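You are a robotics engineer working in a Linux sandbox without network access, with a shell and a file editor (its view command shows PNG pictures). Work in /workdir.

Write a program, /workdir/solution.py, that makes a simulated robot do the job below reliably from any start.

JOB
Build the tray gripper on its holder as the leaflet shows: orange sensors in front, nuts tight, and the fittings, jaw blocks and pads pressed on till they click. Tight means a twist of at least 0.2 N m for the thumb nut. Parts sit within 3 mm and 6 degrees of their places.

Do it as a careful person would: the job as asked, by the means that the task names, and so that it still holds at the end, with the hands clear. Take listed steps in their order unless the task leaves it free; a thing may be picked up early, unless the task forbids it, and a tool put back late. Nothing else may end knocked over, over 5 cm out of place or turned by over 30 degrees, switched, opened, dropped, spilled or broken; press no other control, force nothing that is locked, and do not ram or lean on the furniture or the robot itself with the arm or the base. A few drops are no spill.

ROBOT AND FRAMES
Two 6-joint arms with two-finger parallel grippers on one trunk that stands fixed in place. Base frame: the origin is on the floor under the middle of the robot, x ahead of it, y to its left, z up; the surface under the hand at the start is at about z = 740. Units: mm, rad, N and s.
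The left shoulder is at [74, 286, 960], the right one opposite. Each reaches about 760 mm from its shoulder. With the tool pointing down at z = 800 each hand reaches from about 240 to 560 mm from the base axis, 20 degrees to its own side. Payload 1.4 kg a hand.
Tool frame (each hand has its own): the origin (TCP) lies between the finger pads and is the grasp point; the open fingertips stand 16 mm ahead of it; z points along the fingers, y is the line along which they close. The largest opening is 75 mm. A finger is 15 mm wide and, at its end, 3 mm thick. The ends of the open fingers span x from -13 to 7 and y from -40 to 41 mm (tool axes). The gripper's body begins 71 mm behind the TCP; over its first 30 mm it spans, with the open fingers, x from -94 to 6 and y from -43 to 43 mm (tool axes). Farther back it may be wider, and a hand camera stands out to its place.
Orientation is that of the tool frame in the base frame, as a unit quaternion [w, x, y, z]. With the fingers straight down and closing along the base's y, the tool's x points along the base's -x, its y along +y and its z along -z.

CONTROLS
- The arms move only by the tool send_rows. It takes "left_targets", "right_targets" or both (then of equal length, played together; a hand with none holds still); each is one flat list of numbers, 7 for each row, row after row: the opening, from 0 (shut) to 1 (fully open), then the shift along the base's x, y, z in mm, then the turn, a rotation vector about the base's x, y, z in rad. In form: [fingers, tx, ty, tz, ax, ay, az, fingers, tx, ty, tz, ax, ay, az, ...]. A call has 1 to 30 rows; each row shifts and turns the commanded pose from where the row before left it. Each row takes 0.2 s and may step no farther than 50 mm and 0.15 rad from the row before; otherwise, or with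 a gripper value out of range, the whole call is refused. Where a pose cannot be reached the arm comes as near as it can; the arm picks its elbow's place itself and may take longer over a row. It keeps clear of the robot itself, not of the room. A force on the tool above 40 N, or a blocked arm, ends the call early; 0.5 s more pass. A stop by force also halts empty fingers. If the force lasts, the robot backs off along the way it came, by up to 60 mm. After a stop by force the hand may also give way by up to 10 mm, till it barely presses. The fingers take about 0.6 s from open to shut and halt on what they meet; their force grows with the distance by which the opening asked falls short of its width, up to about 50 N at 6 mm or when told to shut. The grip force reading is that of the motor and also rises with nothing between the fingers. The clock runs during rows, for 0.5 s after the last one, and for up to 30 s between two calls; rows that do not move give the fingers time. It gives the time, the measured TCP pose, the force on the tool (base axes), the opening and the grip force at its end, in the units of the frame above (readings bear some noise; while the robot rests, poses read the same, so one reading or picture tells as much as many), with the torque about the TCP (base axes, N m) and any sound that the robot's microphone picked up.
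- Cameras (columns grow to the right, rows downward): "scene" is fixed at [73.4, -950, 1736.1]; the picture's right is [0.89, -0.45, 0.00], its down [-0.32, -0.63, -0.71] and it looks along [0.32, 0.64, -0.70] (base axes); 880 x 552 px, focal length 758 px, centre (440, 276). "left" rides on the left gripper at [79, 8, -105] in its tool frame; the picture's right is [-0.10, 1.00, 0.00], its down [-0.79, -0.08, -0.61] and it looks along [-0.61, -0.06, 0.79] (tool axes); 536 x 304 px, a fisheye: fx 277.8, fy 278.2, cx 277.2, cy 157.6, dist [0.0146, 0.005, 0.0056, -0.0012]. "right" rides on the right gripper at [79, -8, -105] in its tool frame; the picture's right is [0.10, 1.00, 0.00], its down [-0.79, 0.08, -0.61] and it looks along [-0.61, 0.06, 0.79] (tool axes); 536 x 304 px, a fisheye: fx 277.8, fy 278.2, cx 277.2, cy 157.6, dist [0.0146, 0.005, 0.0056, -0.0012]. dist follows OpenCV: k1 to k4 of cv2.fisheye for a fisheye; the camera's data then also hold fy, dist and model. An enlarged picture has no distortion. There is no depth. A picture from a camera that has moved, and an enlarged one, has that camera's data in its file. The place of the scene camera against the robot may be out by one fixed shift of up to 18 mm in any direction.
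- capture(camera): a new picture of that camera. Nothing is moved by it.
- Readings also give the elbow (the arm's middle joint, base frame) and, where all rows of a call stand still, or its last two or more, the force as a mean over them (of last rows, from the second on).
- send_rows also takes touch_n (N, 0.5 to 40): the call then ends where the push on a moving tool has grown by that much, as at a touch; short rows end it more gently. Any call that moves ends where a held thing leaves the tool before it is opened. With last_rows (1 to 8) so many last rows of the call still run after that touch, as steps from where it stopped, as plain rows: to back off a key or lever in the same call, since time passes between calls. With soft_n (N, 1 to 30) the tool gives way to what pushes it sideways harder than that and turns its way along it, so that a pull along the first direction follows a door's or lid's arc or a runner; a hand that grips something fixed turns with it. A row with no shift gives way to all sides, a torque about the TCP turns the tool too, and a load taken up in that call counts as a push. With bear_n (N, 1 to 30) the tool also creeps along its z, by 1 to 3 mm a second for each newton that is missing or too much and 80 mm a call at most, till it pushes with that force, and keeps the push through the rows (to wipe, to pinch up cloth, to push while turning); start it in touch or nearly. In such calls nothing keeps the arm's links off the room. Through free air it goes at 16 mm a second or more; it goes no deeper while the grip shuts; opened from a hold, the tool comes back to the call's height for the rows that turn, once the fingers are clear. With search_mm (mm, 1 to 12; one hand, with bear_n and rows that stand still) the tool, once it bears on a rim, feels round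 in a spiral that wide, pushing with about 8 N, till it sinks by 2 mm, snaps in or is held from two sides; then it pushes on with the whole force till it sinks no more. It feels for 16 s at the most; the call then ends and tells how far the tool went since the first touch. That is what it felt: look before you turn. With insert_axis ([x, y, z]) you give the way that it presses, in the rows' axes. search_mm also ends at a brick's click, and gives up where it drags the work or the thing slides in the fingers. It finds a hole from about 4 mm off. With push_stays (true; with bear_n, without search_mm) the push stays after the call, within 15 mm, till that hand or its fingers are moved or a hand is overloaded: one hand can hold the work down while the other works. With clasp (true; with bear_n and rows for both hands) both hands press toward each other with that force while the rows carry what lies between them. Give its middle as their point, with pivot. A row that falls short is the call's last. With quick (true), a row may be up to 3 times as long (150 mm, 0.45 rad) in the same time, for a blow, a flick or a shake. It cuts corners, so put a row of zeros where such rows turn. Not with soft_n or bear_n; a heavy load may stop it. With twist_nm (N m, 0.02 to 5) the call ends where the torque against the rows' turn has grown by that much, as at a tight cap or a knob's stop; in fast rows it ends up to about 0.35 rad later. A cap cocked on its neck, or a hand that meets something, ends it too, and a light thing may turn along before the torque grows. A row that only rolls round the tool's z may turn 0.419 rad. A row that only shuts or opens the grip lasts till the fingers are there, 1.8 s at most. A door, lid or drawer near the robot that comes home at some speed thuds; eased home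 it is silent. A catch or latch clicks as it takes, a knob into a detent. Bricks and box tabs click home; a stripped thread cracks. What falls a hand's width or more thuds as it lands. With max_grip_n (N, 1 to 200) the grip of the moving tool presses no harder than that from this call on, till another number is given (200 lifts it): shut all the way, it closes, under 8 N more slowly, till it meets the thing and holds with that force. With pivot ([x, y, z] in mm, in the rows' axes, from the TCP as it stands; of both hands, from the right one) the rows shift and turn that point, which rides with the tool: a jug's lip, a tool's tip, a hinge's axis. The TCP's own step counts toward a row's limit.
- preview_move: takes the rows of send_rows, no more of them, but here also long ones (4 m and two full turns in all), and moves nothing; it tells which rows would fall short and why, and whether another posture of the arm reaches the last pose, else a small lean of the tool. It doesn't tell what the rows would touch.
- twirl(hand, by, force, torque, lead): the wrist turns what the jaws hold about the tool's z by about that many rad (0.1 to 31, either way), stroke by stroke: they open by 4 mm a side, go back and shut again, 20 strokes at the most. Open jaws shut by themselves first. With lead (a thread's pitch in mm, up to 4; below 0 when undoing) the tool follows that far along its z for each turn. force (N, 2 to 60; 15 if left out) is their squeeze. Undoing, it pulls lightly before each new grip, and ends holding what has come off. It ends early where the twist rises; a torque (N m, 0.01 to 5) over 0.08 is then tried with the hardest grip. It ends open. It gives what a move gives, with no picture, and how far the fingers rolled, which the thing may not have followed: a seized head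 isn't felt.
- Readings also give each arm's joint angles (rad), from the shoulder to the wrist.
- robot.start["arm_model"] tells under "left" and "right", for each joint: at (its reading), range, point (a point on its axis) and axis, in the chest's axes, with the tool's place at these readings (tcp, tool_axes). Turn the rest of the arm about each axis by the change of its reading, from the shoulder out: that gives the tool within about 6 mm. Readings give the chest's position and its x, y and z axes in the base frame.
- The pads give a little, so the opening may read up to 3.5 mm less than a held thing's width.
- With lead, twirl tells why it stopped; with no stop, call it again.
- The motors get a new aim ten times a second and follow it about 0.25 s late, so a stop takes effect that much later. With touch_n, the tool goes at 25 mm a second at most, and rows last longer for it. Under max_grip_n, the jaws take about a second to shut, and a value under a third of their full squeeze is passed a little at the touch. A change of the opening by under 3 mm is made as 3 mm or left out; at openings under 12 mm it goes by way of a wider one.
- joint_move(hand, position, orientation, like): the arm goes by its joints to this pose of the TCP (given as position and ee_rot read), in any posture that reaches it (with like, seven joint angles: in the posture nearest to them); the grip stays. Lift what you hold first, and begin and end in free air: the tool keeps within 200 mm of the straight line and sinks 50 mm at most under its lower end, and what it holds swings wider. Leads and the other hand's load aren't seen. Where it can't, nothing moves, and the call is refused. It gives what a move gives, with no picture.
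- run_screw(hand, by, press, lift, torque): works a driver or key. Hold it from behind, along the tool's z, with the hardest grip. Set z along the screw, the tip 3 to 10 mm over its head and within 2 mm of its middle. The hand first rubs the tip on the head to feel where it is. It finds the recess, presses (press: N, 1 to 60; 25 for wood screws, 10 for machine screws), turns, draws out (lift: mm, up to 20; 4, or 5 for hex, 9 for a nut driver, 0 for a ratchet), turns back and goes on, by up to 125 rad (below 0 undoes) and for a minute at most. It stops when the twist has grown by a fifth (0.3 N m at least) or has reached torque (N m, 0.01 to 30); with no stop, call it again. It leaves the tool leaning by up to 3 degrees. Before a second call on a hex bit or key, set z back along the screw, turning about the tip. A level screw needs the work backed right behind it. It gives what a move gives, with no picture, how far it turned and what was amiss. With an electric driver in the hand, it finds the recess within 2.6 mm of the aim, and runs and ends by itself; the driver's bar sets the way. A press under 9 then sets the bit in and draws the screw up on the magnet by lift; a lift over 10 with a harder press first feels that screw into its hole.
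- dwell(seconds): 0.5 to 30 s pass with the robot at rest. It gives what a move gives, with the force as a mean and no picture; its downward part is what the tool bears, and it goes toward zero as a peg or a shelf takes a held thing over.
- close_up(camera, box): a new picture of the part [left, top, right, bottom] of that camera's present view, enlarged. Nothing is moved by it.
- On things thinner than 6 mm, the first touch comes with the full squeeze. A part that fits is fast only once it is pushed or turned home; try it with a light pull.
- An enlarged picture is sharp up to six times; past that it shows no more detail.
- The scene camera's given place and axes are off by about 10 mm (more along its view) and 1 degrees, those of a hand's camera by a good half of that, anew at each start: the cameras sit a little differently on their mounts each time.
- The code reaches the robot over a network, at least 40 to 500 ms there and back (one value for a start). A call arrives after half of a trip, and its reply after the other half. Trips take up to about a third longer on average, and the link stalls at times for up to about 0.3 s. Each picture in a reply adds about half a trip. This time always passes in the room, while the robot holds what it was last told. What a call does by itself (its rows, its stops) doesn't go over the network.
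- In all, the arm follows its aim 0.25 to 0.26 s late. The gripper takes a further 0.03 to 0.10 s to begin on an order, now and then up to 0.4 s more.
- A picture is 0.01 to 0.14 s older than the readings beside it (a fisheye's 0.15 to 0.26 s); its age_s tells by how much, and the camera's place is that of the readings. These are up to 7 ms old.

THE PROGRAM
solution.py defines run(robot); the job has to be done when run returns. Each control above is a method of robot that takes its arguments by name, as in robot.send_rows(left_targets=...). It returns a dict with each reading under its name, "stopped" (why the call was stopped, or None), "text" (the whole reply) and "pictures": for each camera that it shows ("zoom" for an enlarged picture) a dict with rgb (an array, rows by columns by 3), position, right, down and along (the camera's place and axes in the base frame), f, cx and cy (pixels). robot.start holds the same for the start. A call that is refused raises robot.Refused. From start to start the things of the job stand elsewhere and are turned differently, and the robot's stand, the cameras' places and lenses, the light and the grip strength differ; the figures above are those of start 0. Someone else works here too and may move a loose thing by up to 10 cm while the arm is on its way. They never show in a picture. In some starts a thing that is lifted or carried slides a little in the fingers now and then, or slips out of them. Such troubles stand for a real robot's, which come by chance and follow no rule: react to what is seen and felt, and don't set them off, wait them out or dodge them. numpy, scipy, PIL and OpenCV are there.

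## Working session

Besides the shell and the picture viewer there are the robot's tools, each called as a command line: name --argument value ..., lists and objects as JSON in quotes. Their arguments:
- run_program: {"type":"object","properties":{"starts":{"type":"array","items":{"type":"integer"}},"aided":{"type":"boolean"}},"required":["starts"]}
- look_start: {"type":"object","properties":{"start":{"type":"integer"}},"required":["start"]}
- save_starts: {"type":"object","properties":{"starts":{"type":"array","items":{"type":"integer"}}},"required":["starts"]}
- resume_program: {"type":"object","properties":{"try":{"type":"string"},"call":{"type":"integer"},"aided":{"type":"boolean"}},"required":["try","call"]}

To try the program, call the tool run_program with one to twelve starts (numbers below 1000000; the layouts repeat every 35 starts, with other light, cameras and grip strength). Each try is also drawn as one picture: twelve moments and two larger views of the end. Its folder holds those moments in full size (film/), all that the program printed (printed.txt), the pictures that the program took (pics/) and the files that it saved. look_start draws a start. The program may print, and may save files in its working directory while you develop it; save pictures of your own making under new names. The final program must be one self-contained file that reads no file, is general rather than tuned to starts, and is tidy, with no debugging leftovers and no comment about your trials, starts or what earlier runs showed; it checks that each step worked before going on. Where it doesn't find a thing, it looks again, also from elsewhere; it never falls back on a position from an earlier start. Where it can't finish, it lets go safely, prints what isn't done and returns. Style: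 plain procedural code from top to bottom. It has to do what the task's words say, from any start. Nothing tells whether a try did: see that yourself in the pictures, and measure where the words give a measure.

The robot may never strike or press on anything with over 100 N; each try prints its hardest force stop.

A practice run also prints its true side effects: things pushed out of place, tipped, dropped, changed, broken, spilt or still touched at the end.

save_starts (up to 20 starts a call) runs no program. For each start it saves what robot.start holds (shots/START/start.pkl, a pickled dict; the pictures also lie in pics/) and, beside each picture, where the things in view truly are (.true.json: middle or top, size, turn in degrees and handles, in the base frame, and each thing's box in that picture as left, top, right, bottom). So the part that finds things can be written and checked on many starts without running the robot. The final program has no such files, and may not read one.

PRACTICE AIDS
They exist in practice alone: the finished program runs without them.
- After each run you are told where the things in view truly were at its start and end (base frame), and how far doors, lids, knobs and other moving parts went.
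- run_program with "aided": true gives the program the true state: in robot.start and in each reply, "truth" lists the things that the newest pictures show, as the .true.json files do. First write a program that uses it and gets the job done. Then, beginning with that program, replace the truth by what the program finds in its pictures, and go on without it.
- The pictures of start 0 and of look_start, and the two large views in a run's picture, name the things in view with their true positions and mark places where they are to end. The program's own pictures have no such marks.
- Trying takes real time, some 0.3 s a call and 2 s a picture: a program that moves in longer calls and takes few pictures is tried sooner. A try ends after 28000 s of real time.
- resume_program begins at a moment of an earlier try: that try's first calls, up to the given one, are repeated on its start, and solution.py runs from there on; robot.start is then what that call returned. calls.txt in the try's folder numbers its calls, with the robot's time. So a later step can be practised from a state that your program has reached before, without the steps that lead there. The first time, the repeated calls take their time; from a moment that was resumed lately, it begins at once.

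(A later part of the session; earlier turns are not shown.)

```bash
cd /workdir; cat src/30_arm.py src/40_filter.py
```

```text
# ---------------------------------------------------------------------------------- the arms
# Joint values: swing, upper arm from the vertical, elbow bend, wrist pitch, side tilt, roll.

BASE = {"left": np.array([60., 300., 960.]), "right": np.array([60., -300., 960.])}
UPPER_ARM, FOREARM, WRIST_LINK, FOREARM_KINK = 264., 252.3, 74., .2402
WRIST = np.array([-43.7, 0., -166.3])  # in the tool frame
LOWEST = np.array([-1.9, -.9, .2, -1.47, -1.45, -1.99])
HIGHEST = np.array([1.9, 1.9, 2.65, 1.47, 1.45, 1.99])
STIFFNESS = np.array([350, 520, 320, 28, 25, 15]) * 1e3  # N mm per rad

# An idle arm waits here, out of the way, with its camera on the holder.
PARKED = {"left": np.array([.82, -.15, 1.72, 1.28, -.87, 1.2]), "right": np.array([-.82, -.15, 1.72, 1.28, .87, -1.2])}


def joints_for(hand, T, bias=0.):
    """The joint values of tool frames, and how far their readings keep from the limits (below 0: out of reach)."""
    w, z = apply(T, WRIST) - BASE[hand], T[..., :3, 2]
    swing = np.arctan2(w[..., 1], w[..., 0])
    out = np.stack([np.cos(swing), np.sin(swing), 0 * swing], axis=-1)
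    side = np.cross(Z, out)
    lean = (z * side).sum(-1)
    pitch = np.arctan2((z * out).sum(-1), z[..., 2]) % (2 * np.pi)
    r = (w * out).sum(-1) - 20 - WRIST_LINK * np.sin(pitch)
    h = w[..., 2] - WRIST_LINK * np.cos(pitch)
    cosine = (r * r + h * h - UPPER_ARM ** 2 - FOREARM ** 2) / (2 * UPPER_ARM * FOREARM)
    bend = np.arccos(np.clip(cosine, -1, 1))
    upper = np.arctan2(r, h) - np.arctan2(FOREARM * np.sin(bend), UPPER_ARM + FOREARM * np.cos(bend))
    level = side - z * lean[..., None]
    roll = np.arctan2((level * T[..., :3, 0]).sum(-1), (level * T[..., :3, 1]).sum(-1))
    q = np.stack([swing, upper, bend, pitch - upper - bend - FOREARM_KINK, np.arcsin(np.clip(lean, -1, 1)), roll], axis=-1)
    return q, np.minimum(q - bias - LOWEST, HIGHEST - q + bias).min(-1)


def skeleton(hand, q):
    """The tool frames of joint values, with a point on each joint's axis and the axes."""
    swing, upper, bend, wrist, lean, roll = (q[..., i, None] for i in range(6))
    out = np.cos(swing) * X + np.sin(swing) * Y
    side = np.cross(Z, out)
    link = [np.sin(a) * out + np.cos(a) * Z for a in (upper, upper + bend, upper + bend + FOREARM_KINK + wrist)]
    shoulder = BASE[hand] + 20 * out
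    elbow = shoulder + UPPER_ARM * link[0]
    cuff = elbow + FOREARM * link[1]
    centre = cuff + WRIST_LINK * link[2]
    z = np.cos(lean) * link[2] + np.sin(lean) * side
    level = np.cos(lean) * side - np.sin(lean) * link[2]
    y = np.cos(roll) * level + np.sin(roll) * np.cross(z, level)
    R = np.stack([np.cross(y, z), y, z], axis=-1)
    points = np.stack([BASE[hand] + 0 * out, shoulder, elbow, cuff, centre, centre], axis=-2)
    axes = np.stack([Z + 0 * out, side, side, side, np.cross(link[2], side), z], axis=-2)
    return frame(R, centre - R @ WRIST), points, axes


def gravity_torques(T, points, axes, load):
    """The torque of the links' weight and of the load (kg) on each joint, in N m."""
    masses = (((points[1] + points[2]) / 2, 1.4, 2), ((points[2] + points[3]) / 2, 1., 3), (points[3], .45, 4),
              (points[4], .4, 5), (apply(T, (-40, 0, -100)), .9, 6), (T[:3, 3], load, 6))
    return sum((np.cross(p - points, -Z) * axes).sum(1) * mass * 9.81e-3 * (np.arange(6) < joints) for p, mass, joints in masses)


# ---------------------------------------------------------------------------------- the estimate
# world["x"] and world["P"] are the mean and covariance of all errors. An arm has, per joint, an
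# offset, a give under weight, a play by direction and a wobble that changes as it moves. A thing
# (a camera too) has a small twist on its frame, which is given in the frame of what it is on.
# world["unseen"] tells how easily a missing thing could have been overlooked at each point of
# TABLE_GRID, and world["green"] how much more often than not the table's top was seen there.

TABLE_GRID = np.stack(np.meshgrid(np.arange(190, 811, 20.), np.arange(-640, 641, 20.), [TABLE + 9]), axis=-1).reshape(-1, 3)
WOBBLE = np.array([.05, .05, .06, .15, .15, .15]) * DEG
ARM_MEAN = np.r_[np.zeros(6), 0, .03, .02, .6, .3, .3, -.08, -.02, -.02, -.03, -.05, -.03, np.zeros(6)] * DEG
ARM_SIGMA = np.r_[np.r_[.8, .6, .6, 2, 2, 2, 0, .05, .06, .4, .5, .5, .05, .04, .04, .1, .1, .1] * DEG, WOBBLE]


def new_errors(mean, covariance):
    """Adds entries to the estimate and gives their slice."""
    n = len(world["x"])
    world["x"] = np.r_[world["x"], mean]
    world["P"] = np.pad(world["P"], (0, len(mean)))
    world["P"][n:, n:] = covariance
    return slice(n, len(world["x"]))


def new_thing(kind):
    return {"kind": kind, "at": new_errors(np.zeros(6), np.eye(6)), "on": None, "base": np.eye(4),
            "known": False, "done": False, "last": None, "misses": 0}


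def locate_hand(arm, read):
    """The true tool frame for a reading, and how it changes with the estimate."""
    _, points, axes = skeleton(arm["name"], joints_for(arm["name"], read)[0])
    load = KINDS[arm["holds"]["kind"]]["mass"] if arm["holds"] else 0
    factors = np.array([np.ones(6), gravity_torques(read, points, axes, load), arm["lag"], np.ones(6)])
    errors = (world["x"][arm["at"]].reshape(4, 6) * factors).sum(0)
    T, J = np.eye(4), np.zeros((6, len(world["x"])))
    J[:, arm["at"]] = np.tile(np.c_[np.cross(points, axes), axes].T, 4) * factors.ravel()
    for point, axis, error in zip(points, axes, errors):
        R = turn(axis * error)
        T = T @ frame(R, point - R @ point)
    return T @ read, J


def locate(thing):
    """The frame of an arm's tool or of a thing in the base frame, and how it changes with the estimate."""
    if thing is None:
        return np.eye(4), np.zeros((6, len(world["x"])))
    if thing["kind"] == "hand":
        return locate_hand(thing, thing["read"])
    T, J = locate(thing["on"])
    T = T @ thing["base"] @ twist(world["x"][thing["at"]])
    J[:, thing["at"]] += adjoint(T)
    return T, J


def pose(thing):
    return locate(thing)[0]


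def middle(thing):
    return apply(pose(thing), SHAPES[thing["kind"]]["middle"])


def relation(thing, other):
    """The frame of a thing in that of another, and how it changes (as a twist of the thing)."""
    (T, J), (U, K) = locate(thing), locate(other)
    return inverse(U) @ T, adjoint(inverse(T)) @ (J - K)


def reading_for(arm, T):
    """What the arm reads when its tool truly is at T."""
    read = T
    for _ in range(4):
        read = read @ inverse(locate_hand(arm, read)[0]) @ T
    return read


def put(thing, on, base, covariance):
    """Gives a thing a new place and forgets the old one."""
    at = thing["at"]
    thing.update(on=on, base=base, known=True)
    world["x"][at], world["P"][at], world["P"][:, at] = 0, 0, 0
    world["P"][at, at] = covariance


def attach(thing, on, spin=np.eye(4)):
    """Lets a thing ride on something else, from where it is; spin moves its frame within its own symmetry."""
    base, H = relation(thing, on)
    A = np.eye(len(world["x"]))
    A[thing["at"]] = adjoint(inverse(spin)) @ H
    world["P"] = A @ world["P"] @ A.T
    world["x"][thing["at"]] = 0
    thing.update(on=on, base=base @ spin)


def forget(thing):
    """Gives up a thing's place. It is most likely to be found near there."""
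    thing.update(last=middle(thing), known=False, on=None, misses=0)
    world["unseen"] = np.ones(len(TABLE_GRID))


def loosen(thing, covariance):
    world["P"][thing["at"], thing["at"]] += covariance


def play(thing, along, around, point=None):
    """A covariance for a thing that shifts and turns about its middle, with the axes of the base frame."""
    A = adjoint(frame(pose(thing)[:3, :3].T, SHAPES[thing["kind"]]["middle"] if point is None else point))
    return without_spin(thing["kind"], A @ spread(np.zeros(3), along, around) @ A.T)


def without_spin(kind, covariance):
    keep = np.r_[np.ones(5), 1e-2 if KINDS[kind].get("sides") == ROUND else 1]
    return covariance * np.outer(keep, keep)


def wobble_of(arm):
    return slice(arm["at"].stop - 6, arm["at"].stop)


def shake(arm, amount, extra=0.):
    """After a move of that many rad, part of the wobble is new."""
    at, kept = wobble_of(arm), np.exp(-amount / .6)
    world["x"][at] *= kept
    world["P"][at] *= kept
    world["P"][:, at] *= kept
    world["P"][at, at] += np.diag(WOBBLE ** 2) * (1 - kept ** 2 + extra)


def correct(measure, weight, pull=0.):
    """Takes in a measurement: measure() gives values h and their change; they cost h.weight.h / 2 - pull.h."""
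    x, P = world["x"].copy(), world["P"]
    for _ in range(3):
        h, H = measure()
        gain = P @ H.T @ np.linalg.inv(np.eye(len(h)) + weight @ H @ P @ H.T)
        world["x"] = x + gain @ (pull - weight @ (h - H @ (world["x"] - x)))
    P = P - gain @ weight @ (H @ P)
    world["P"] = (P + P.T) / 2


def correct_relation(thing, other, T, weight, pull=0.):
    """Takes in that a thing is at T in the frame of another, in the directions that have weight."""
    def measure():
        U, H = relation(thing, other)
        return untwist(inverse(T) @ U), H
    correct(measure, weight, pull)


def within_table(points):
    """How far points are inside the table's edges, seen from above."""
    lines = ConvexHull(TABLE_GRID[world["green"] > 0, :2]).equations
    return -(points[..., :2] @ lines[:, :2].T + lines[:, 2]).max(-1)


def other_arm(arm):
    return world[HANDS[arm["name"] == "left"]]


def things(*kinds):
    return [t for t in world["things"] if t["known"] and (not kinds or t["kind"] in kinds)]


def loose_things():
    return [t for t in things() if t["on"] is None and t["kind"] not in FIXTURES]


def bodies(but=()):
    """The shapes and frames of all that stands about."""
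    return [(SHAPES[t["kind"]], pose(t)) for t in things() if not any(t is b for b in but)] + [(SHELF, np.eye(4))]
```

```bash
cd /workdir; cat src/50_vision.py
```

```text
# ---------------------------------------------------------------------------------- pictures

def project(pic, points):
    """The pixels of points in the camera's frame."""
    xy, z = points[..., :2], points[..., 2:]
    if "dist" not in pic:
        return xy / np.maximum(z, 1) * pic["f"] + pic["centre"]
    r = length(xy)[..., None] + 1e-9
    angle = np.arctan2(r, z)
    return xy / r * angle * np.polyval([*pic["dist"][::-1], 1], angle * angle) * pic["f"] + pic["centre"]


def rays(pic, pixels):
    """The directions, in the camera's frame, in which pixels look."""
    xy = (pixels - pic["centre"]) / pic["f"]
    if "dist" not in pic:
        return unit(np.c_[xy, np.ones(len(xy))])
    r = angle = length(xy) + 1e-9
    for _ in range(4):
        angle = r / np.polyval([*pic["dist"][::-1], 1], angle * angle)
    return np.c_[xy * (np.sin(angle) / r)[:, None], np.cos(angle)]


def lens_of(data):
    lens = {"f": np.array([data["f"], data.get("fy", data["f"])]), "centre": np.array([data["cx"], data["cy"]]) - .5,
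            "size": np.array(data["rgb"].shape[1::-1])}
    return {**lens, "dist": np.array(data["dist"])} if data.get("model") == "fisheye" else lens


def camera_frame(data):
    return square_frame(np.array([data["right"], data["down"], data["along"]]).T, data["position"])


def colour_maps(arm, rgb):
    """Which pixels have which colour, judged against the table's green."""
    logs = np.log(cv2.GaussianBlur(rgb, (0, 0), 1.) + 4)
    a, b, level = logs[..., 0] - logs[..., 1], logs[..., 2] - logs[..., 1], logs.mean(2)
    table = (np.abs(a - arm["green"][0]) < .09) & (np.abs(b - arm["green"][1]) < .09) & (level > 3.4)
    if table.mean() > .08:
        arm["green"] = np.array([np.median(values[table]) for values in (a, b, level)])
    a, b, level = a - arm["green"][0] - .24, b - arm["green"][1] - .14, level - arm["green"][2]
    dull = (np.abs(a) < .3) & (np.abs(b) < .33)
    grey = dull & (a > -.14)
    dark = dull & (level < -.55) & ((a > -.14) | (level < -1.))
    return np.stack([(np.abs(a + .24) < .1) & (np.abs(b + .14) < .14) & ~dark, grey, dark, grey & (level > -.5),
                     (b > .2) & (a < -.1) | (b > .35), (b < -.45) & (a < .45), (b < -.4) & (a > .33),
                     (a > .5) & (b > -.45)], axis=-1).astype(np.float32)


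def edge_maps(smooth):
    """How surely an edge runs through each pixel, for eight directions."""
    gx, gy = (cv2.Sobel(smooth, cv2.CV_32F, *order) / 8 for order in ((1, 0), (0, 1)))
    xx, xy, yy = ((p * q).sum(2) for p, q in ((gx, gx), (gx, gy), (gy, gy)))
    noise = float(np.sqrt(np.median((xx + yy)[::4, ::4])))
    across = [np.sqrt(np.abs(xx * c * c + xy * (2 * c * s) + yy * s * s))
              for k in range(8) for c, s in [(float(np.cos(k * np.pi / 8)), float(np.sin(k * np.pi / 8)))]]
    sure = np.stack([np.maximum(across[k] - 1.5 * across[k - 4] - noise, 0) for k in range(8)], axis=-1)
    return sure / (sure + 2), noise


def coarser(edges, colours):
    """Maps of edges and colours at full size and halved five times."""
    maps = {"edges": [edges], "colours": [colours]}
    for _ in range(5):
        maps["edges"].append(cv2.GaussianBlur(cv2.dilate(maps["edges"][-1], np.ones((3, 3)))[::2, ::2], (3, 3), .7))
        maps["colours"].append(cv2.pyrDown(maps["colours"][-1]))
    return maps


def read_picture(arm, data):
    """Prepares a picture of an arm's camera, and takes over the arm's reading from it."""
    arm["read"] = camera_frame(data) @ inverse(arm["camera"]["base"])
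    rgb = np.asarray(data["rgb"], np.float32)
    smooth = cv2.GaussianBlur(16 * np.sqrt(rgb + 4), (0, 0), .8)
    edges, noise = edge_maps(smooth)
    return {**lens_of(data), **coarser(edges, colour_maps(arm, rgb)), "arm": arm, "smooth": smooth, "noise": noise,
            "hand": hand_shape(arm["gap"]), "other hand": hand_shape(other_arm(arm)["gap"])}


def inside(pic, pixels, border=3):
    return ((pixels > border) & (pixels < pic["size"] - 1 - border)).all(-1)


def look_up(maps, level, pixels, channels):
    values = maps[level]
    column, row = (np.clip(pixels[..., i] / 2 ** level + .5, 0, values.shape[1 - i] - 1).astype(int) for i in (0, 1))
    return values[row, column, channels]


def unblocked(eye, points, blockers, shrink=.3):
    """What share of the way from the eye to each point is free."""
    share = np.ones(len(points))
    for body, T in blockers:
        start, way = apply(inverse(T), eye), (points - eye) @ T[:3, :3]
        t = np.clip(way @ (body["middle"] - start) / (way * way).sum(1), 0, share)
        near = np.flatnonzero(length(start + t[:, None] * way - body["middle"]) < body["radius"] - shrink)
        for planes in body["planes"] if len(near) else ():
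            rate = way[near] @ planes[:, :3].T + 1e-9
            t = -(planes[:, :3] @ start + planes[:, 3] + shrink) / rate
            enter, leave = np.where(rate < 0, t, 0).max(1).clip(0), np.where(rate > 0, t, 1).min(1)
            share[near] = np.minimum(share[near], np.where(enter < leave, enter, 1))
    return share


def hidden(eye, points, blockers, shrink=.3):
    """Which points cannot be seen from the eye."""
    return unblocked(eye, points, blockers, shrink) < 1


def outline(body, eye):
    """The edge points of a shape that face the eye, with their directions."""
    edges = body["edges"]
    sight = unit(eye - edges[:, :3])
    rows = [edges[np.maximum((sight * edges[:, 6:9]).sum(1), (sight * edges[:, 9:]).sum(1)) > .1, :6]]
    for foot, top, radius in ((r[:3], r[3:6], r[6]) for r in body["rods"]):
        axis, count = unit(top - foot), int(np.clip(length(top - foot) / 1.5, 3, 14))
        away = eye - foot - axis * ((eye - foot) @ axis)
        cosine = radius / length(away)
        for side in (-1, 1) if length(away) > .2 * length(eye - foot) and cosine < 1 else ():
            out = cosine * unit(away) + side * np.sqrt(1 - cosine ** 2) * np.cross(axis, unit(away))
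            points = foot + radius * out + np.outer((np.arange(count) + .5) / count, top - foot)
            rows.append(np.c_[points, np.tile(axis, (count, 1))])
    rows = np.vstack(rows)
    return rows[:, :3], rows[:, 3:]


def coloured(body, up):
    """The patches of a shape that have a known colour when that direction is up."""
    patches = body["patches"].copy()
    patches[(patches[:, 6] == METAL) & (patches[:, 3:6] @ up > .9), 6] = GREY
    return patches[patches[:, 6] < METAL]


def hands_in(pic):
    return [(pic["hand"], pose(pic["arm"])), (pic["other hand"], pose(other_arm(pic["arm"])))]


def in_view(pic, body, C, blockers):
    """The edge points (with directions) and the patches of a shape, at C from the camera, that the picture shows."""
    camera = pose(pic["arm"]["camera"])
    T, eye = camera @ C, inverse(C)[:3, 3]
    points, directions = outline(body, eye)
    patches = coloured(body, T[2, :3])
    patches = patches[(unit(eye - patches[:, :3]) * patches[:, 3:6]).sum(1) > .2]
    every = np.vstack([points, patches[:, :3]])
    seen = inside(pic, project(pic, apply(C, every))) & (apply(C, every)[:, 2] > 10)
    seen[seen] = ~hidden(camera[:3, 3], apply(T, every[seen]), blockers + [(body, T)])
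    if body is not pic["hand"]:
        seen[seen] = ~hidden(camera[:3, 3], apply(T, every[seen]), hands_in(pic), -.7)
    return points[seen[:len(points)]], directions[seen[:len(points)]], patches[seen[len(points):]]


def image_edges(pic, C, points, directions):
    """The pixels of edge points, their normals, and how the pixels move with a twist of the thing."""
    pixels = project(pic, apply(C, points))
    slopes = np.stack([project(pic, apply(C, points + .01 * e)) - pixels for e in (X, Y, Z)], axis=-1) / .01
    along = unit((slopes @ directions[:, :, None])[..., 0])
    moves = np.concatenate([slopes, np.cross(points[:, None], slopes)], axis=-1)
    return pixels, along[:, ::-1] * [-1, 1], moves


def turns_of(normals):
    """Which of the eight edge maps goes with each normal."""
    return np.round(np.arctan2(normals[:, 1], normals[:, 0]) * 8 / np.pi).astype(int) % 8


def search(pic, C, covariance, points, directions, patches):
    """The twist at which edges and colours agree best, found by a swarm that narrows step by step,
    and over how many pixels it was sought."""
    random = world["random"]
    keep = random.permutation(len(points))[:110]
    points, directions, patches = points[keep], directions[keep], patches[random.permutation(len(patches))[:50]]
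    _, normals, moves = image_edges(pic, C, points, directions)
    stiffness, prior = np.einsum("nij,nik->jk", moves, moves) / len(points), np.linalg.inv(covariance)
    scale = reach = np.sqrt(np.trace(stiffness @ covariance))
    every, turns, colours = np.vstack([points, patches[:, :3]]), turns_of(normals), patches[:, 6].astype(int)
    swarm = 1.4 * random.standard_normal((900, 6)) @ np.linalg.cholesky(covariance).T
    swarm[:300] *= random.random((300, 1))
    while True:
        scale *= .55
        level = int(np.clip(np.log2(scale / 1.3), 0, 5))
        pixels = project(pic, apply(C @ twist(swarm), every))
        score = look_up(pic["edges"], level, pixels[:, :len(points)], turns).mean(1) - .002 * (swarm @ prior * swarm).sum(1)
        if len(patches):
            score += .6 * look_up(pic["colours"], max(level - 1, 0), pixels[:, len(points):], colours).sum(1) / (len(patches) + 2)
        best = swarm[np.argsort(-score)[:25]]
        if scale < 1.2:
            return best[0], reach
        jitter = np.linalg.cholesky(np.linalg.inv(2 * prior + stiffness / (.4 * scale) ** 2))
        swarm = np.vstack([best, best[(25 * random.random(275) ** 2).astype(int)] + random.standard_normal((275, 6)) @ jitter.T])


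def edge_peaks(pic, pixels, normals, reach):
    """Where, along each normal, the picture has edges, and how strong they are."""
    steps = np.arange(-reach - 1, reach + 1.01, .5)
    profile = 0
    for aside in (-1.5, 0, 1.5):
        at = (pixels[:, None] + steps[:, None] * normals[:, None] + aside * normals[:, None, ::-1] * [1, -1]).astype(np.float32)
        profile = profile + cv2.remap(pic["smooth"], at[..., 0], at[..., 1], cv2.INTER_CUBIC, borderMode=cv2.BORDER_REPLICATE) / 3
    slope = length(profile[:, 2:] - profile[:, :-2])
    before, here, after = slope[:, :-2], slope[:, 1:-1], slope[:, 2:]
    peak = (here >= before) & (here > after) & (here > .8 + 1.5 * pic["noise"])
    return steps[2:-2] + .25 * (before - after) / np.minimum(before - 2 * here + after, -1e-6), np.where(peak, np.minimum(here, 20), 0)


def match(pic, body, start, covariance, blockers):
    """Fits a shape to a picture, from the frame start in the camera's. None if too little of it is in view."""
    view = in_view(pic, body, start, blockers)
    if len(view[0]) < 12:
        return None
    covariance = covariance + spread(body["middle"], .1, .1)
    change, reach = search(pic, start, covariance, *view)
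    C = start @ twist(change)
    points, directions, patches = in_view(pic, body, C, blockers)
    if len(points) < 12:
        return None
    distance = length(apply(C, points.mean(0)))
    blur = max(.55, .12 * pic["f"][0] / distance)
    prior, rows = np.linalg.inv(4 * covariance), np.arange(len(points))
    for width in (3 * blur, 2 * blur, 1.3 * blur, blur):
        pixels, normals, moves = image_edges(pic, C, points, directions)
        offsets, strengths = edge_peaks(pic, pixels, normals, np.ceil(2.5 * width))
        J, step, so_far = np.einsum("ni,nij->nj", normals, moves), np.zeros(6), untwist(inverse(start) @ C)
        for _ in range(3):
            chosen = (strengths / (1 + ((offsets - (J @ step)[:, None]) / width) ** 2)).argmax(1)
            found, offset = strengths[rows, chosen] > 0, offsets[rows, chosen]
            weights = found / (1 + ((offset - J @ step) / width) ** 2) ** 2 / (2 * blur) ** 2
            weight = J.T @ (J * weights[:, None])
            step = np.linalg.solve(weight + prior, J.T @ (weights * offset) - prior @ so_far)
        C = C @ twist(step)
    hits = found & (np.abs(offset - J @ step) < 1.5 * blur)
    agree = look_up(pic["colours"], 0, project(pic, apply(C, patches[:, :3])), patches[:, 6].astype(int))

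    # The shape itself is not exact, which limits what one picture can tell.
    size, slack = np.sqrt(points.var(0).sum()), .06 + .25 * distance / pic["f"][0]
    sight = unit(inverse(C)[:3, 3] - points.mean(0))
    floor = spread(points.mean(0), slack, 1.5 * slack / size / DEG)
    floor[:3, :3] += np.outer(sight, sight) * (distance * slack / size) ** 2
    damping = np.linalg.inv(np.eye(6) + weight @ floor)
    weight, pull = damping @ weight, damping @ (J.T @ (weights * (offset - J @ step)))
    off = pull + weight @ untwist(inverse(start) @ C)
    surprise = off @ np.linalg.pinv(weight + weight @ covariance @ weight, 1e-9, True) @ off
    return {"C": C, "weight": (weight + weight.T) / 2, "pull": pull, "surprise": surprise, "count": len(points),
            "edges": hits.mean(), "colours": (agree.sum() + 1) / (len(agree) + 1), "reach": reach,
            "scale": distance / pic["f"][0]}


def convincing(fit, edges=.5):
    """Whether a fit finds well over that share of its edges: the more so, the wider it was sought.
    Where nearly all edges are there, glare may hide the colours."""
    if fit is None or fit["count"] * (fit["edges"] - .3) < 5:
        return False
    sure = fit["count"] * (fit["edges"] - .75)
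    return (fit["count"] * (fit["edges"] - edges) > 2 * np.log2(max(fit["reach"] / 2, 1))
            and (sure > 14 or fit["colours"] > (.35 if sure > 4 else .6)))


def merit(fit, T=np.eye(4)):
    """How well a fit of a thing at T explains the picture; upright is the more likely."""
    return fit["count"] * (fit["edges"] - .5) + 15 * fit["colours"] + 3 * T[2, 2] if fit else -np.inf


def try_fit(pic, thing, at=slice(0), doubt=np.zeros((0, 0))):
    """Fits a thing where it is thought to be; doubt is a further covariance of the errors at."""
    C, H = relation(thing, pic["arm"]["camera"])
    return match(pic, SHAPES[thing["kind"]], C, H @ world["P"] @ H.T + H[:, at] @ doubt @ H[:, at].T, bodies(but=[thing]))


def accept(pic, thing, fit):
    correct_relation(thing, pic["arm"]["camera"], fit["C"], fit["weight"], fit["pull"])
    thing["seen"] = world["pictures"]


def observe(pic, thing, doubts=(), at=None, edges=.5):
    """Takes in what a picture shows of a thing, even if its place (or the errors at) changed by one of these covariances."""
    fit, at, change = try_fit(pic, thing), at or thing["at"], 0.
    for doubt in doubts:
        plausible = convincing(fit, edges) and fit["surprise"] < 14
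        if plausible and fit["edges"] > .85:
            break
        other = try_fit(pic, thing, at, doubt)
        if convincing(other, edges) and (merit(other) - merit(fit)) / (2 + .04 * other["count"]) > (1 if plausible else -1):
            fit, change = other, doubt
    if not convincing(fit, edges) or fit["surprise"] > 30:
        return False
    world["P"][at, at] += change
    accept(pic, thing, fit)
    return True


def observe_fingers(pic):
    """The fingers in the picture tell how the camera sits on the hand."""
    arm = pic["arm"]
    C, H = relation(arm, arm["camera"])
    load = [(SHAPES[arm["holds"]["kind"]], pose(arm["holds"]))] if arm["holds"] else []
    fit = match(pic, pic["hand"], C, H @ world["P"] @ H.T, load)
    if not convincing(fit, .6):
        return False
    accept(pic, arm, fit)
    return True


def take_bearings(pic, but=()):
    """Takes in the things that stand firm in a picture, the largest first."""
    view, count = inverse(pose(pic["arm"]["camera"])), 0
    for thing in sorted(things(), key=lambda t: (t["kind"] not in FIXTURES, -SHAPES[t["kind"]]["radius"])):
        body = SHAPES[thing["kind"]]
        if thing["kind"] == "leaflet" or any(thing is b for b in but) or thing["on"] and thing["on"]["kind"] == "hand":
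            continue
        corners = apply(view @ pose(thing), body["edges"][::4, :3])
        large = body["radius"] * pic["f"][0] / length(corners.mean(0)) > 30
        if count < 5 and large and (inside(pic, project(pic, corners)) & (corners[:, 2] > 10)).mean() > .25:
            count += observe(pic, thing, [] if count else [np.diag(16 * WOBBLE ** 2)], wobble_of(pic["arm"]), .63)
    return count


# ---------------------------------------------------------------------------------- finding things

def forget_the_gone(pic):
    """Gives up the places of loose parts where the picture shows the bare table instead."""
    for thing in loose_things():
        C = relation(thing, pic["arm"]["camera"])[0]
        patches = in_view(pic, SHAPES[thing["kind"]], C, bodies(but=[thing]))[2]
        green = look_up(pic["colours"], 0, project(pic, apply(C, patches[:, :3])), GREEN)
        if thing.get("seen") != world["pictures"] and length(C[:3, 3]) < 400 and green.sum() > 2 + .45 * len(green):
            forget(thing)


def table_points(pic, pixels, height=0.):
    """Where the rays of pixels meet a level at that height over the table."""
    camera = pose(pic["arm"]["camera"])
    way = rays(pic, pixels) @ camera[:3, :3].T
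    return camera[:3, 3] + way * ((TABLE + height - camera[2, 3]) / np.minimum(way[:, 2], -.05))[:, None]


def note_table(pic):
    """Takes in where a whole view shows the table's top."""
    camera, points = pose(pic["arm"]["camera"]), TABLE_GRID * [1, 1, 0] + TABLE * Z
    pixels = project(pic, apply(inverse(camera), points))
    shown = inside(pic, pixels) & (length(points - camera[:3, 3]) < 650) & ~hidden(camera[:3, 3], points, bodies() + hands_in(pic))
    world["green"] += shown * (2 * look_up(pic["colours"], 0, pixels, GREEN) - 1)


def pixel_grid(pic):
    """Every fourth pixel of every fourth row."""
    return np.stack(np.meshgrid(*(np.arange(1.5, size, 4.) for size in pic["size"])), axis=-1).reshape(-1, 2)


def full_size(pic, values):
    """A map of all pixels from the values at pixel_grid."""
    values = values.reshape(-1, len(np.arange(1.5, pic["size"][0], 4.))).astype(np.float32)
    return cv2.resize(values, tuple(map(int, pic["size"])), interpolation=cv2.INTER_NEAREST)


def open_pixels(pic):
    """A mask of the pixels in which no known thing shows (1), and which also lie on the table nearby (2)."""
    points, eye = table_points(pic, pixel_grid(pic)), pose(pic["arm"]["camera"])[:3, 3]
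    free = ~(hidden(eye, points, bodies(), -3.) | hidden(eye, points, hands_in(pic), -2.))
    free = cv2.erode(full_size(pic, free * (1 + (length(points - eye) < 600))), np.ones((3, 3))).astype(np.uint8)
    green, top = cv2.erode((pic["colours"][0][..., GREEN] > 0).astype(np.uint8), np.ones((5, 5))), np.ones_like(free)
    if green.any():
        cv2.fillConvexPoly(top, cv2.convexHull(cv2.findNonZero(green)), 2)
    return np.minimum(free, top)


def blobs(pic, mask):
    """The connected spots of a mask, largest first: their pixels and their area on the table."""
    count, labels, stats, centres = cv2.connectedComponentsWithStats(mask.astype(np.uint8))
    scales = length(table_points(pic, centres, 15) - pose(pic["arm"]["camera"])[:3, 3]) / pic["f"][0]
    areas = stats[:, 4] * scales ** 2
    return [(np.argwhere(labels == i)[:, ::-1].astype(float), areas[i])
            for i in np.argsort(-areas) if i and stats[i, 4] >= 6 and areas[i] > 8]


def guess(pic, kind, rest, pixels, area, free):
    """Lays a thing on a spot in many ways, and gives the frame whose colours agree best, with their share."""
    body, random = FILLED.get(kind, SHAPES[kind]), world["random"]
    base = resting(kind, rest)
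    patches = coloured(body, base[2, :3])
    points, normals, colours = apply(base, patches[:, :3]), patches[:, 3:6] @ base[:3, :3].T, patches[:, 6].astype(int)
    colours[(colours == GREY) & (kind != "holder")] = KINDS[kind]["colour"] if kind in ("head", "plate") else GREY
    seeds = points[(colours == KINDS[kind]["colour"]) & (normals[:, 2] > -.1)]
    count = int(np.clip(2 * area, 600, 2500))
    seeds = seeds[random.integers(len(seeds), size=count)]
    yaws = about(Z, random.uniform(-1, 1, count) * (.3 if kind == "leaflet" else np.pi))
    targets = table_points(pic, pixels[random.integers(len(pixels), size=count)], seeds[:, 2] - TABLE)
    places = shift(targets) @ yaws @ shift(-seeds)
    keep = random.permutation(np.flatnonzero(normals[:, 2] > -.1))[:70]
    view = inverse(pose(pic["arm"]["camera"])) @ places
    spots = apply(view, points[keep])
    facing = (unit(spots) * (normals[keep] @ np.swapaxes(view[:, :3, :3], 1, 2))).sum(-1) < -.2
    at = project(pic, spots)
    known = (look_up([free[..., None]], 0, at, 0) > 0) & inside(pic, at)
    agree = np.where(known, look_up(pic["colours"], 0, at, colours[keep]), .5)
    share = (agree * facing).sum(1) / (facing.sum(1) + .2)
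    return places[share.argmax()] @ base, share.max()


def stands_alone(pic, body, T, free):
    """The share of green round a thing's outline, as far as nothing known is there."""
    corners = project(pic, apply(inverse(pose(pic["arm"]["camera"])) @ T, body["corners"]))
    mask = np.zeros_like(free)
    cv2.fillConvexPoly(mask, cv2.convexHull(corners.round().astype(np.int32)), 1)
    around = (cv2.dilate(mask, np.ones((13, 13))) - cv2.dilate(mask, np.ones((5, 5)))) * (free > 0)
    return (pic["colours"][0][..., GREEN] * around).sum() / (around.sum() + 1e-9)


def has_room(pic, kind, T):
    """Whether a part at T is mostly within the picture and runs through nothing else."""
    points = apply(inverse(pose(pic["arm"]["camera"])) @ T, SHAPES[kind]["edges"][:, :3])
    return inside(pic, project(pic, points)).mean() > .55 and room_for(kind, T, bodies()) > -4


def try_place(pic, thing, T, reach):
    """Fits a thing that may rest on the table within reach of T."""
    body = FILLED.get(thing["kind"], SHAPES[thing["kind"]])
    put(thing, None, T, np.eye(6))
    put(thing, None, T, play(thing, (60, 60, .3), (.3, .3, 12)))
    C, H = relation(thing, pic["arm"]["camera"])
    sight = unit(inverse(C)[:3, 3] - body["middle"])
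    across = np.c_[np.eye(3) - np.outer(sight, sight), np.zeros((3, 3))] @ adjoint(shift(-body["middle"])) / reach
    covariance = np.linalg.inv(np.linalg.inv(H @ world["P"] @ H.T + 1e-9 * np.eye(6)) + across.T @ across)
    fit = match(pic, body, C, covariance, bodies(but=[thing]))
    thing["known"] = False
    if fit:
        level = np.c_[T[:2, :3], np.zeros((2, 3))]
        fit["pinned"] = np.linalg.eigvalsh(level @ fit["weight"] @ level.T)[0] > .1
        fit["T"] = T
    return fit


def settle(pic, thing, fit):
    """Makes a fit from try_place the thing's place."""
    put(thing, None, fit["T"], np.eye(6))
    loose = thing["kind"] not in FIXTURES
    put(thing, None, fit["T"], play(thing, (60, 60, .3 if loose else .1), (.3, .3, 30) if loose else (.05, .05, 30)))
    accept(pic, thing, fit)
    attach(thing, None)
    for kind, T in KIT.get(thing["kind"], ()):
        part = next(t for t in world["things"] if t["kind"] == kind and not t["known"])
        sigma = {"plate": ((.4, .4, .1), (1.5, .3, .3)), "pin": ((.3, .3, .5), (1.2, .7, 0))}.get(kind, ((.25, .25, .1), (.7, .7, 0)))
        put(part, thing, T, spread(KINDS[kind]["travel"] / 2 * Z, *sigma))


def turn_over(pic, thing):
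    """Changes a part's frame by a half turn if the picture is the better explained by that. Tells whether it did."""
    body, C = SHAPES[thing["kind"]], relation(thing, pic["arm"]["camera"])[0]
    flips = [np.eye(4)] + [shift(body["middle"]) @ about(axis, np.pi) @ shift(-body["middle"]) for axis in FLIPS.get(thing["kind"], ())]
    if len(flips) == 1:
        return False
    merits = [merit(match(pic, body, C @ F, spread(body["middle"], .4, .3), bodies(but=[thing])), pose(thing) @ F) for F in flips]
    best = np.argmax(merits - 4. * (np.arange(len(flips)) > 0))
    attach(thing, thing["on"], flips[best])
    return best > 0


def identify(pic, thing, pixels, area, free):
    """The best way in which a spot can be that thing, or None."""
    kind, fits = thing["kind"], []
    body = FILLED.get(kind, SHAPES[kind])
    for rest in KINDS[kind]["rests"]:
        T, share = guess(pic, kind, rest, pixels, area, free)
        centre = apply(T, body["middle"] * (kind not in FIXTURES))
        for yaw in {"stand": (0, 90), "holder": (0, 180), "rack": (0, 180)}.get(kind, (0,)) if share > .65 else ():
            fits.append(try_place(pic, thing, shift(centre) @ about(Z, yaw * DEG) @ shift(-centre) @ T, 2 + .06 * body["radius"]))
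    camera = pose(pic["arm"]["camera"])
    fits = [fit for fit in fits if convincing(fit) and fit["edges"] > (.85 if kind == "leaflet" else .72 - world["lenience"] / 2)
            and fit["colours"] > .7 and fit["pinned"]
            and (kind in FIXTURES or has_room(pic, kind, camera @ fit["C"]) and stands_alone(pic, body, camera @ fit["C"], free) > .6)]
    return max(fits, key=lambda fit: merit(fit, fit["T"]), default=None)


SPOT_AREAS = {"holder": (200, 3e3), "rack": (20, 2e3), "block": (30, 600), "leaflet": (4e3, 1e6), "stand": (3e3, 4e4),
              "head": (1200, 3e4), "adapter": (2500, 3e4), "jaw": (700, 2e4), "nut": (200, 3e3), "pad": (400, 1.5e4),
              "buffer": (100, 1e3), "sensor": (60, 800), "fitting": (25, 400), "pin": (70, 600), "plate": (1500, 2e4),
              "dowel": (8, 400)}


def recognise(pic, kinds):
    """Looks in a picture for the things of these kinds whose place is not known. Gives the open pixels that are left."""
    free = open_pixels(pic)
    for kind in kinds:
        colour = pic["colours"][0][..., KINDS[kind]["colour"]] > 0
        tried = np.zeros(free.shape, bool)
        while thing := next((t for t in world["things"] if t["kind"] == kind and not t["known"]), None):
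            low, high = SPOT_AREAS[kind]
            spot = next(((p, a) for p, a in blobs(pic, colour & ~tried & (free > 1)) if low < a < high), None)
            if spot is None:
                break
            fit = identify(pic, thing, *spot, free)
            if fit:
                settle(pic, thing, fit)
                turn_over(pic, thing)
                free = open_pixels(pic)
            else:
                tried[tuple(spot[0].astype(int).T[::-1])] = True
    return free
```

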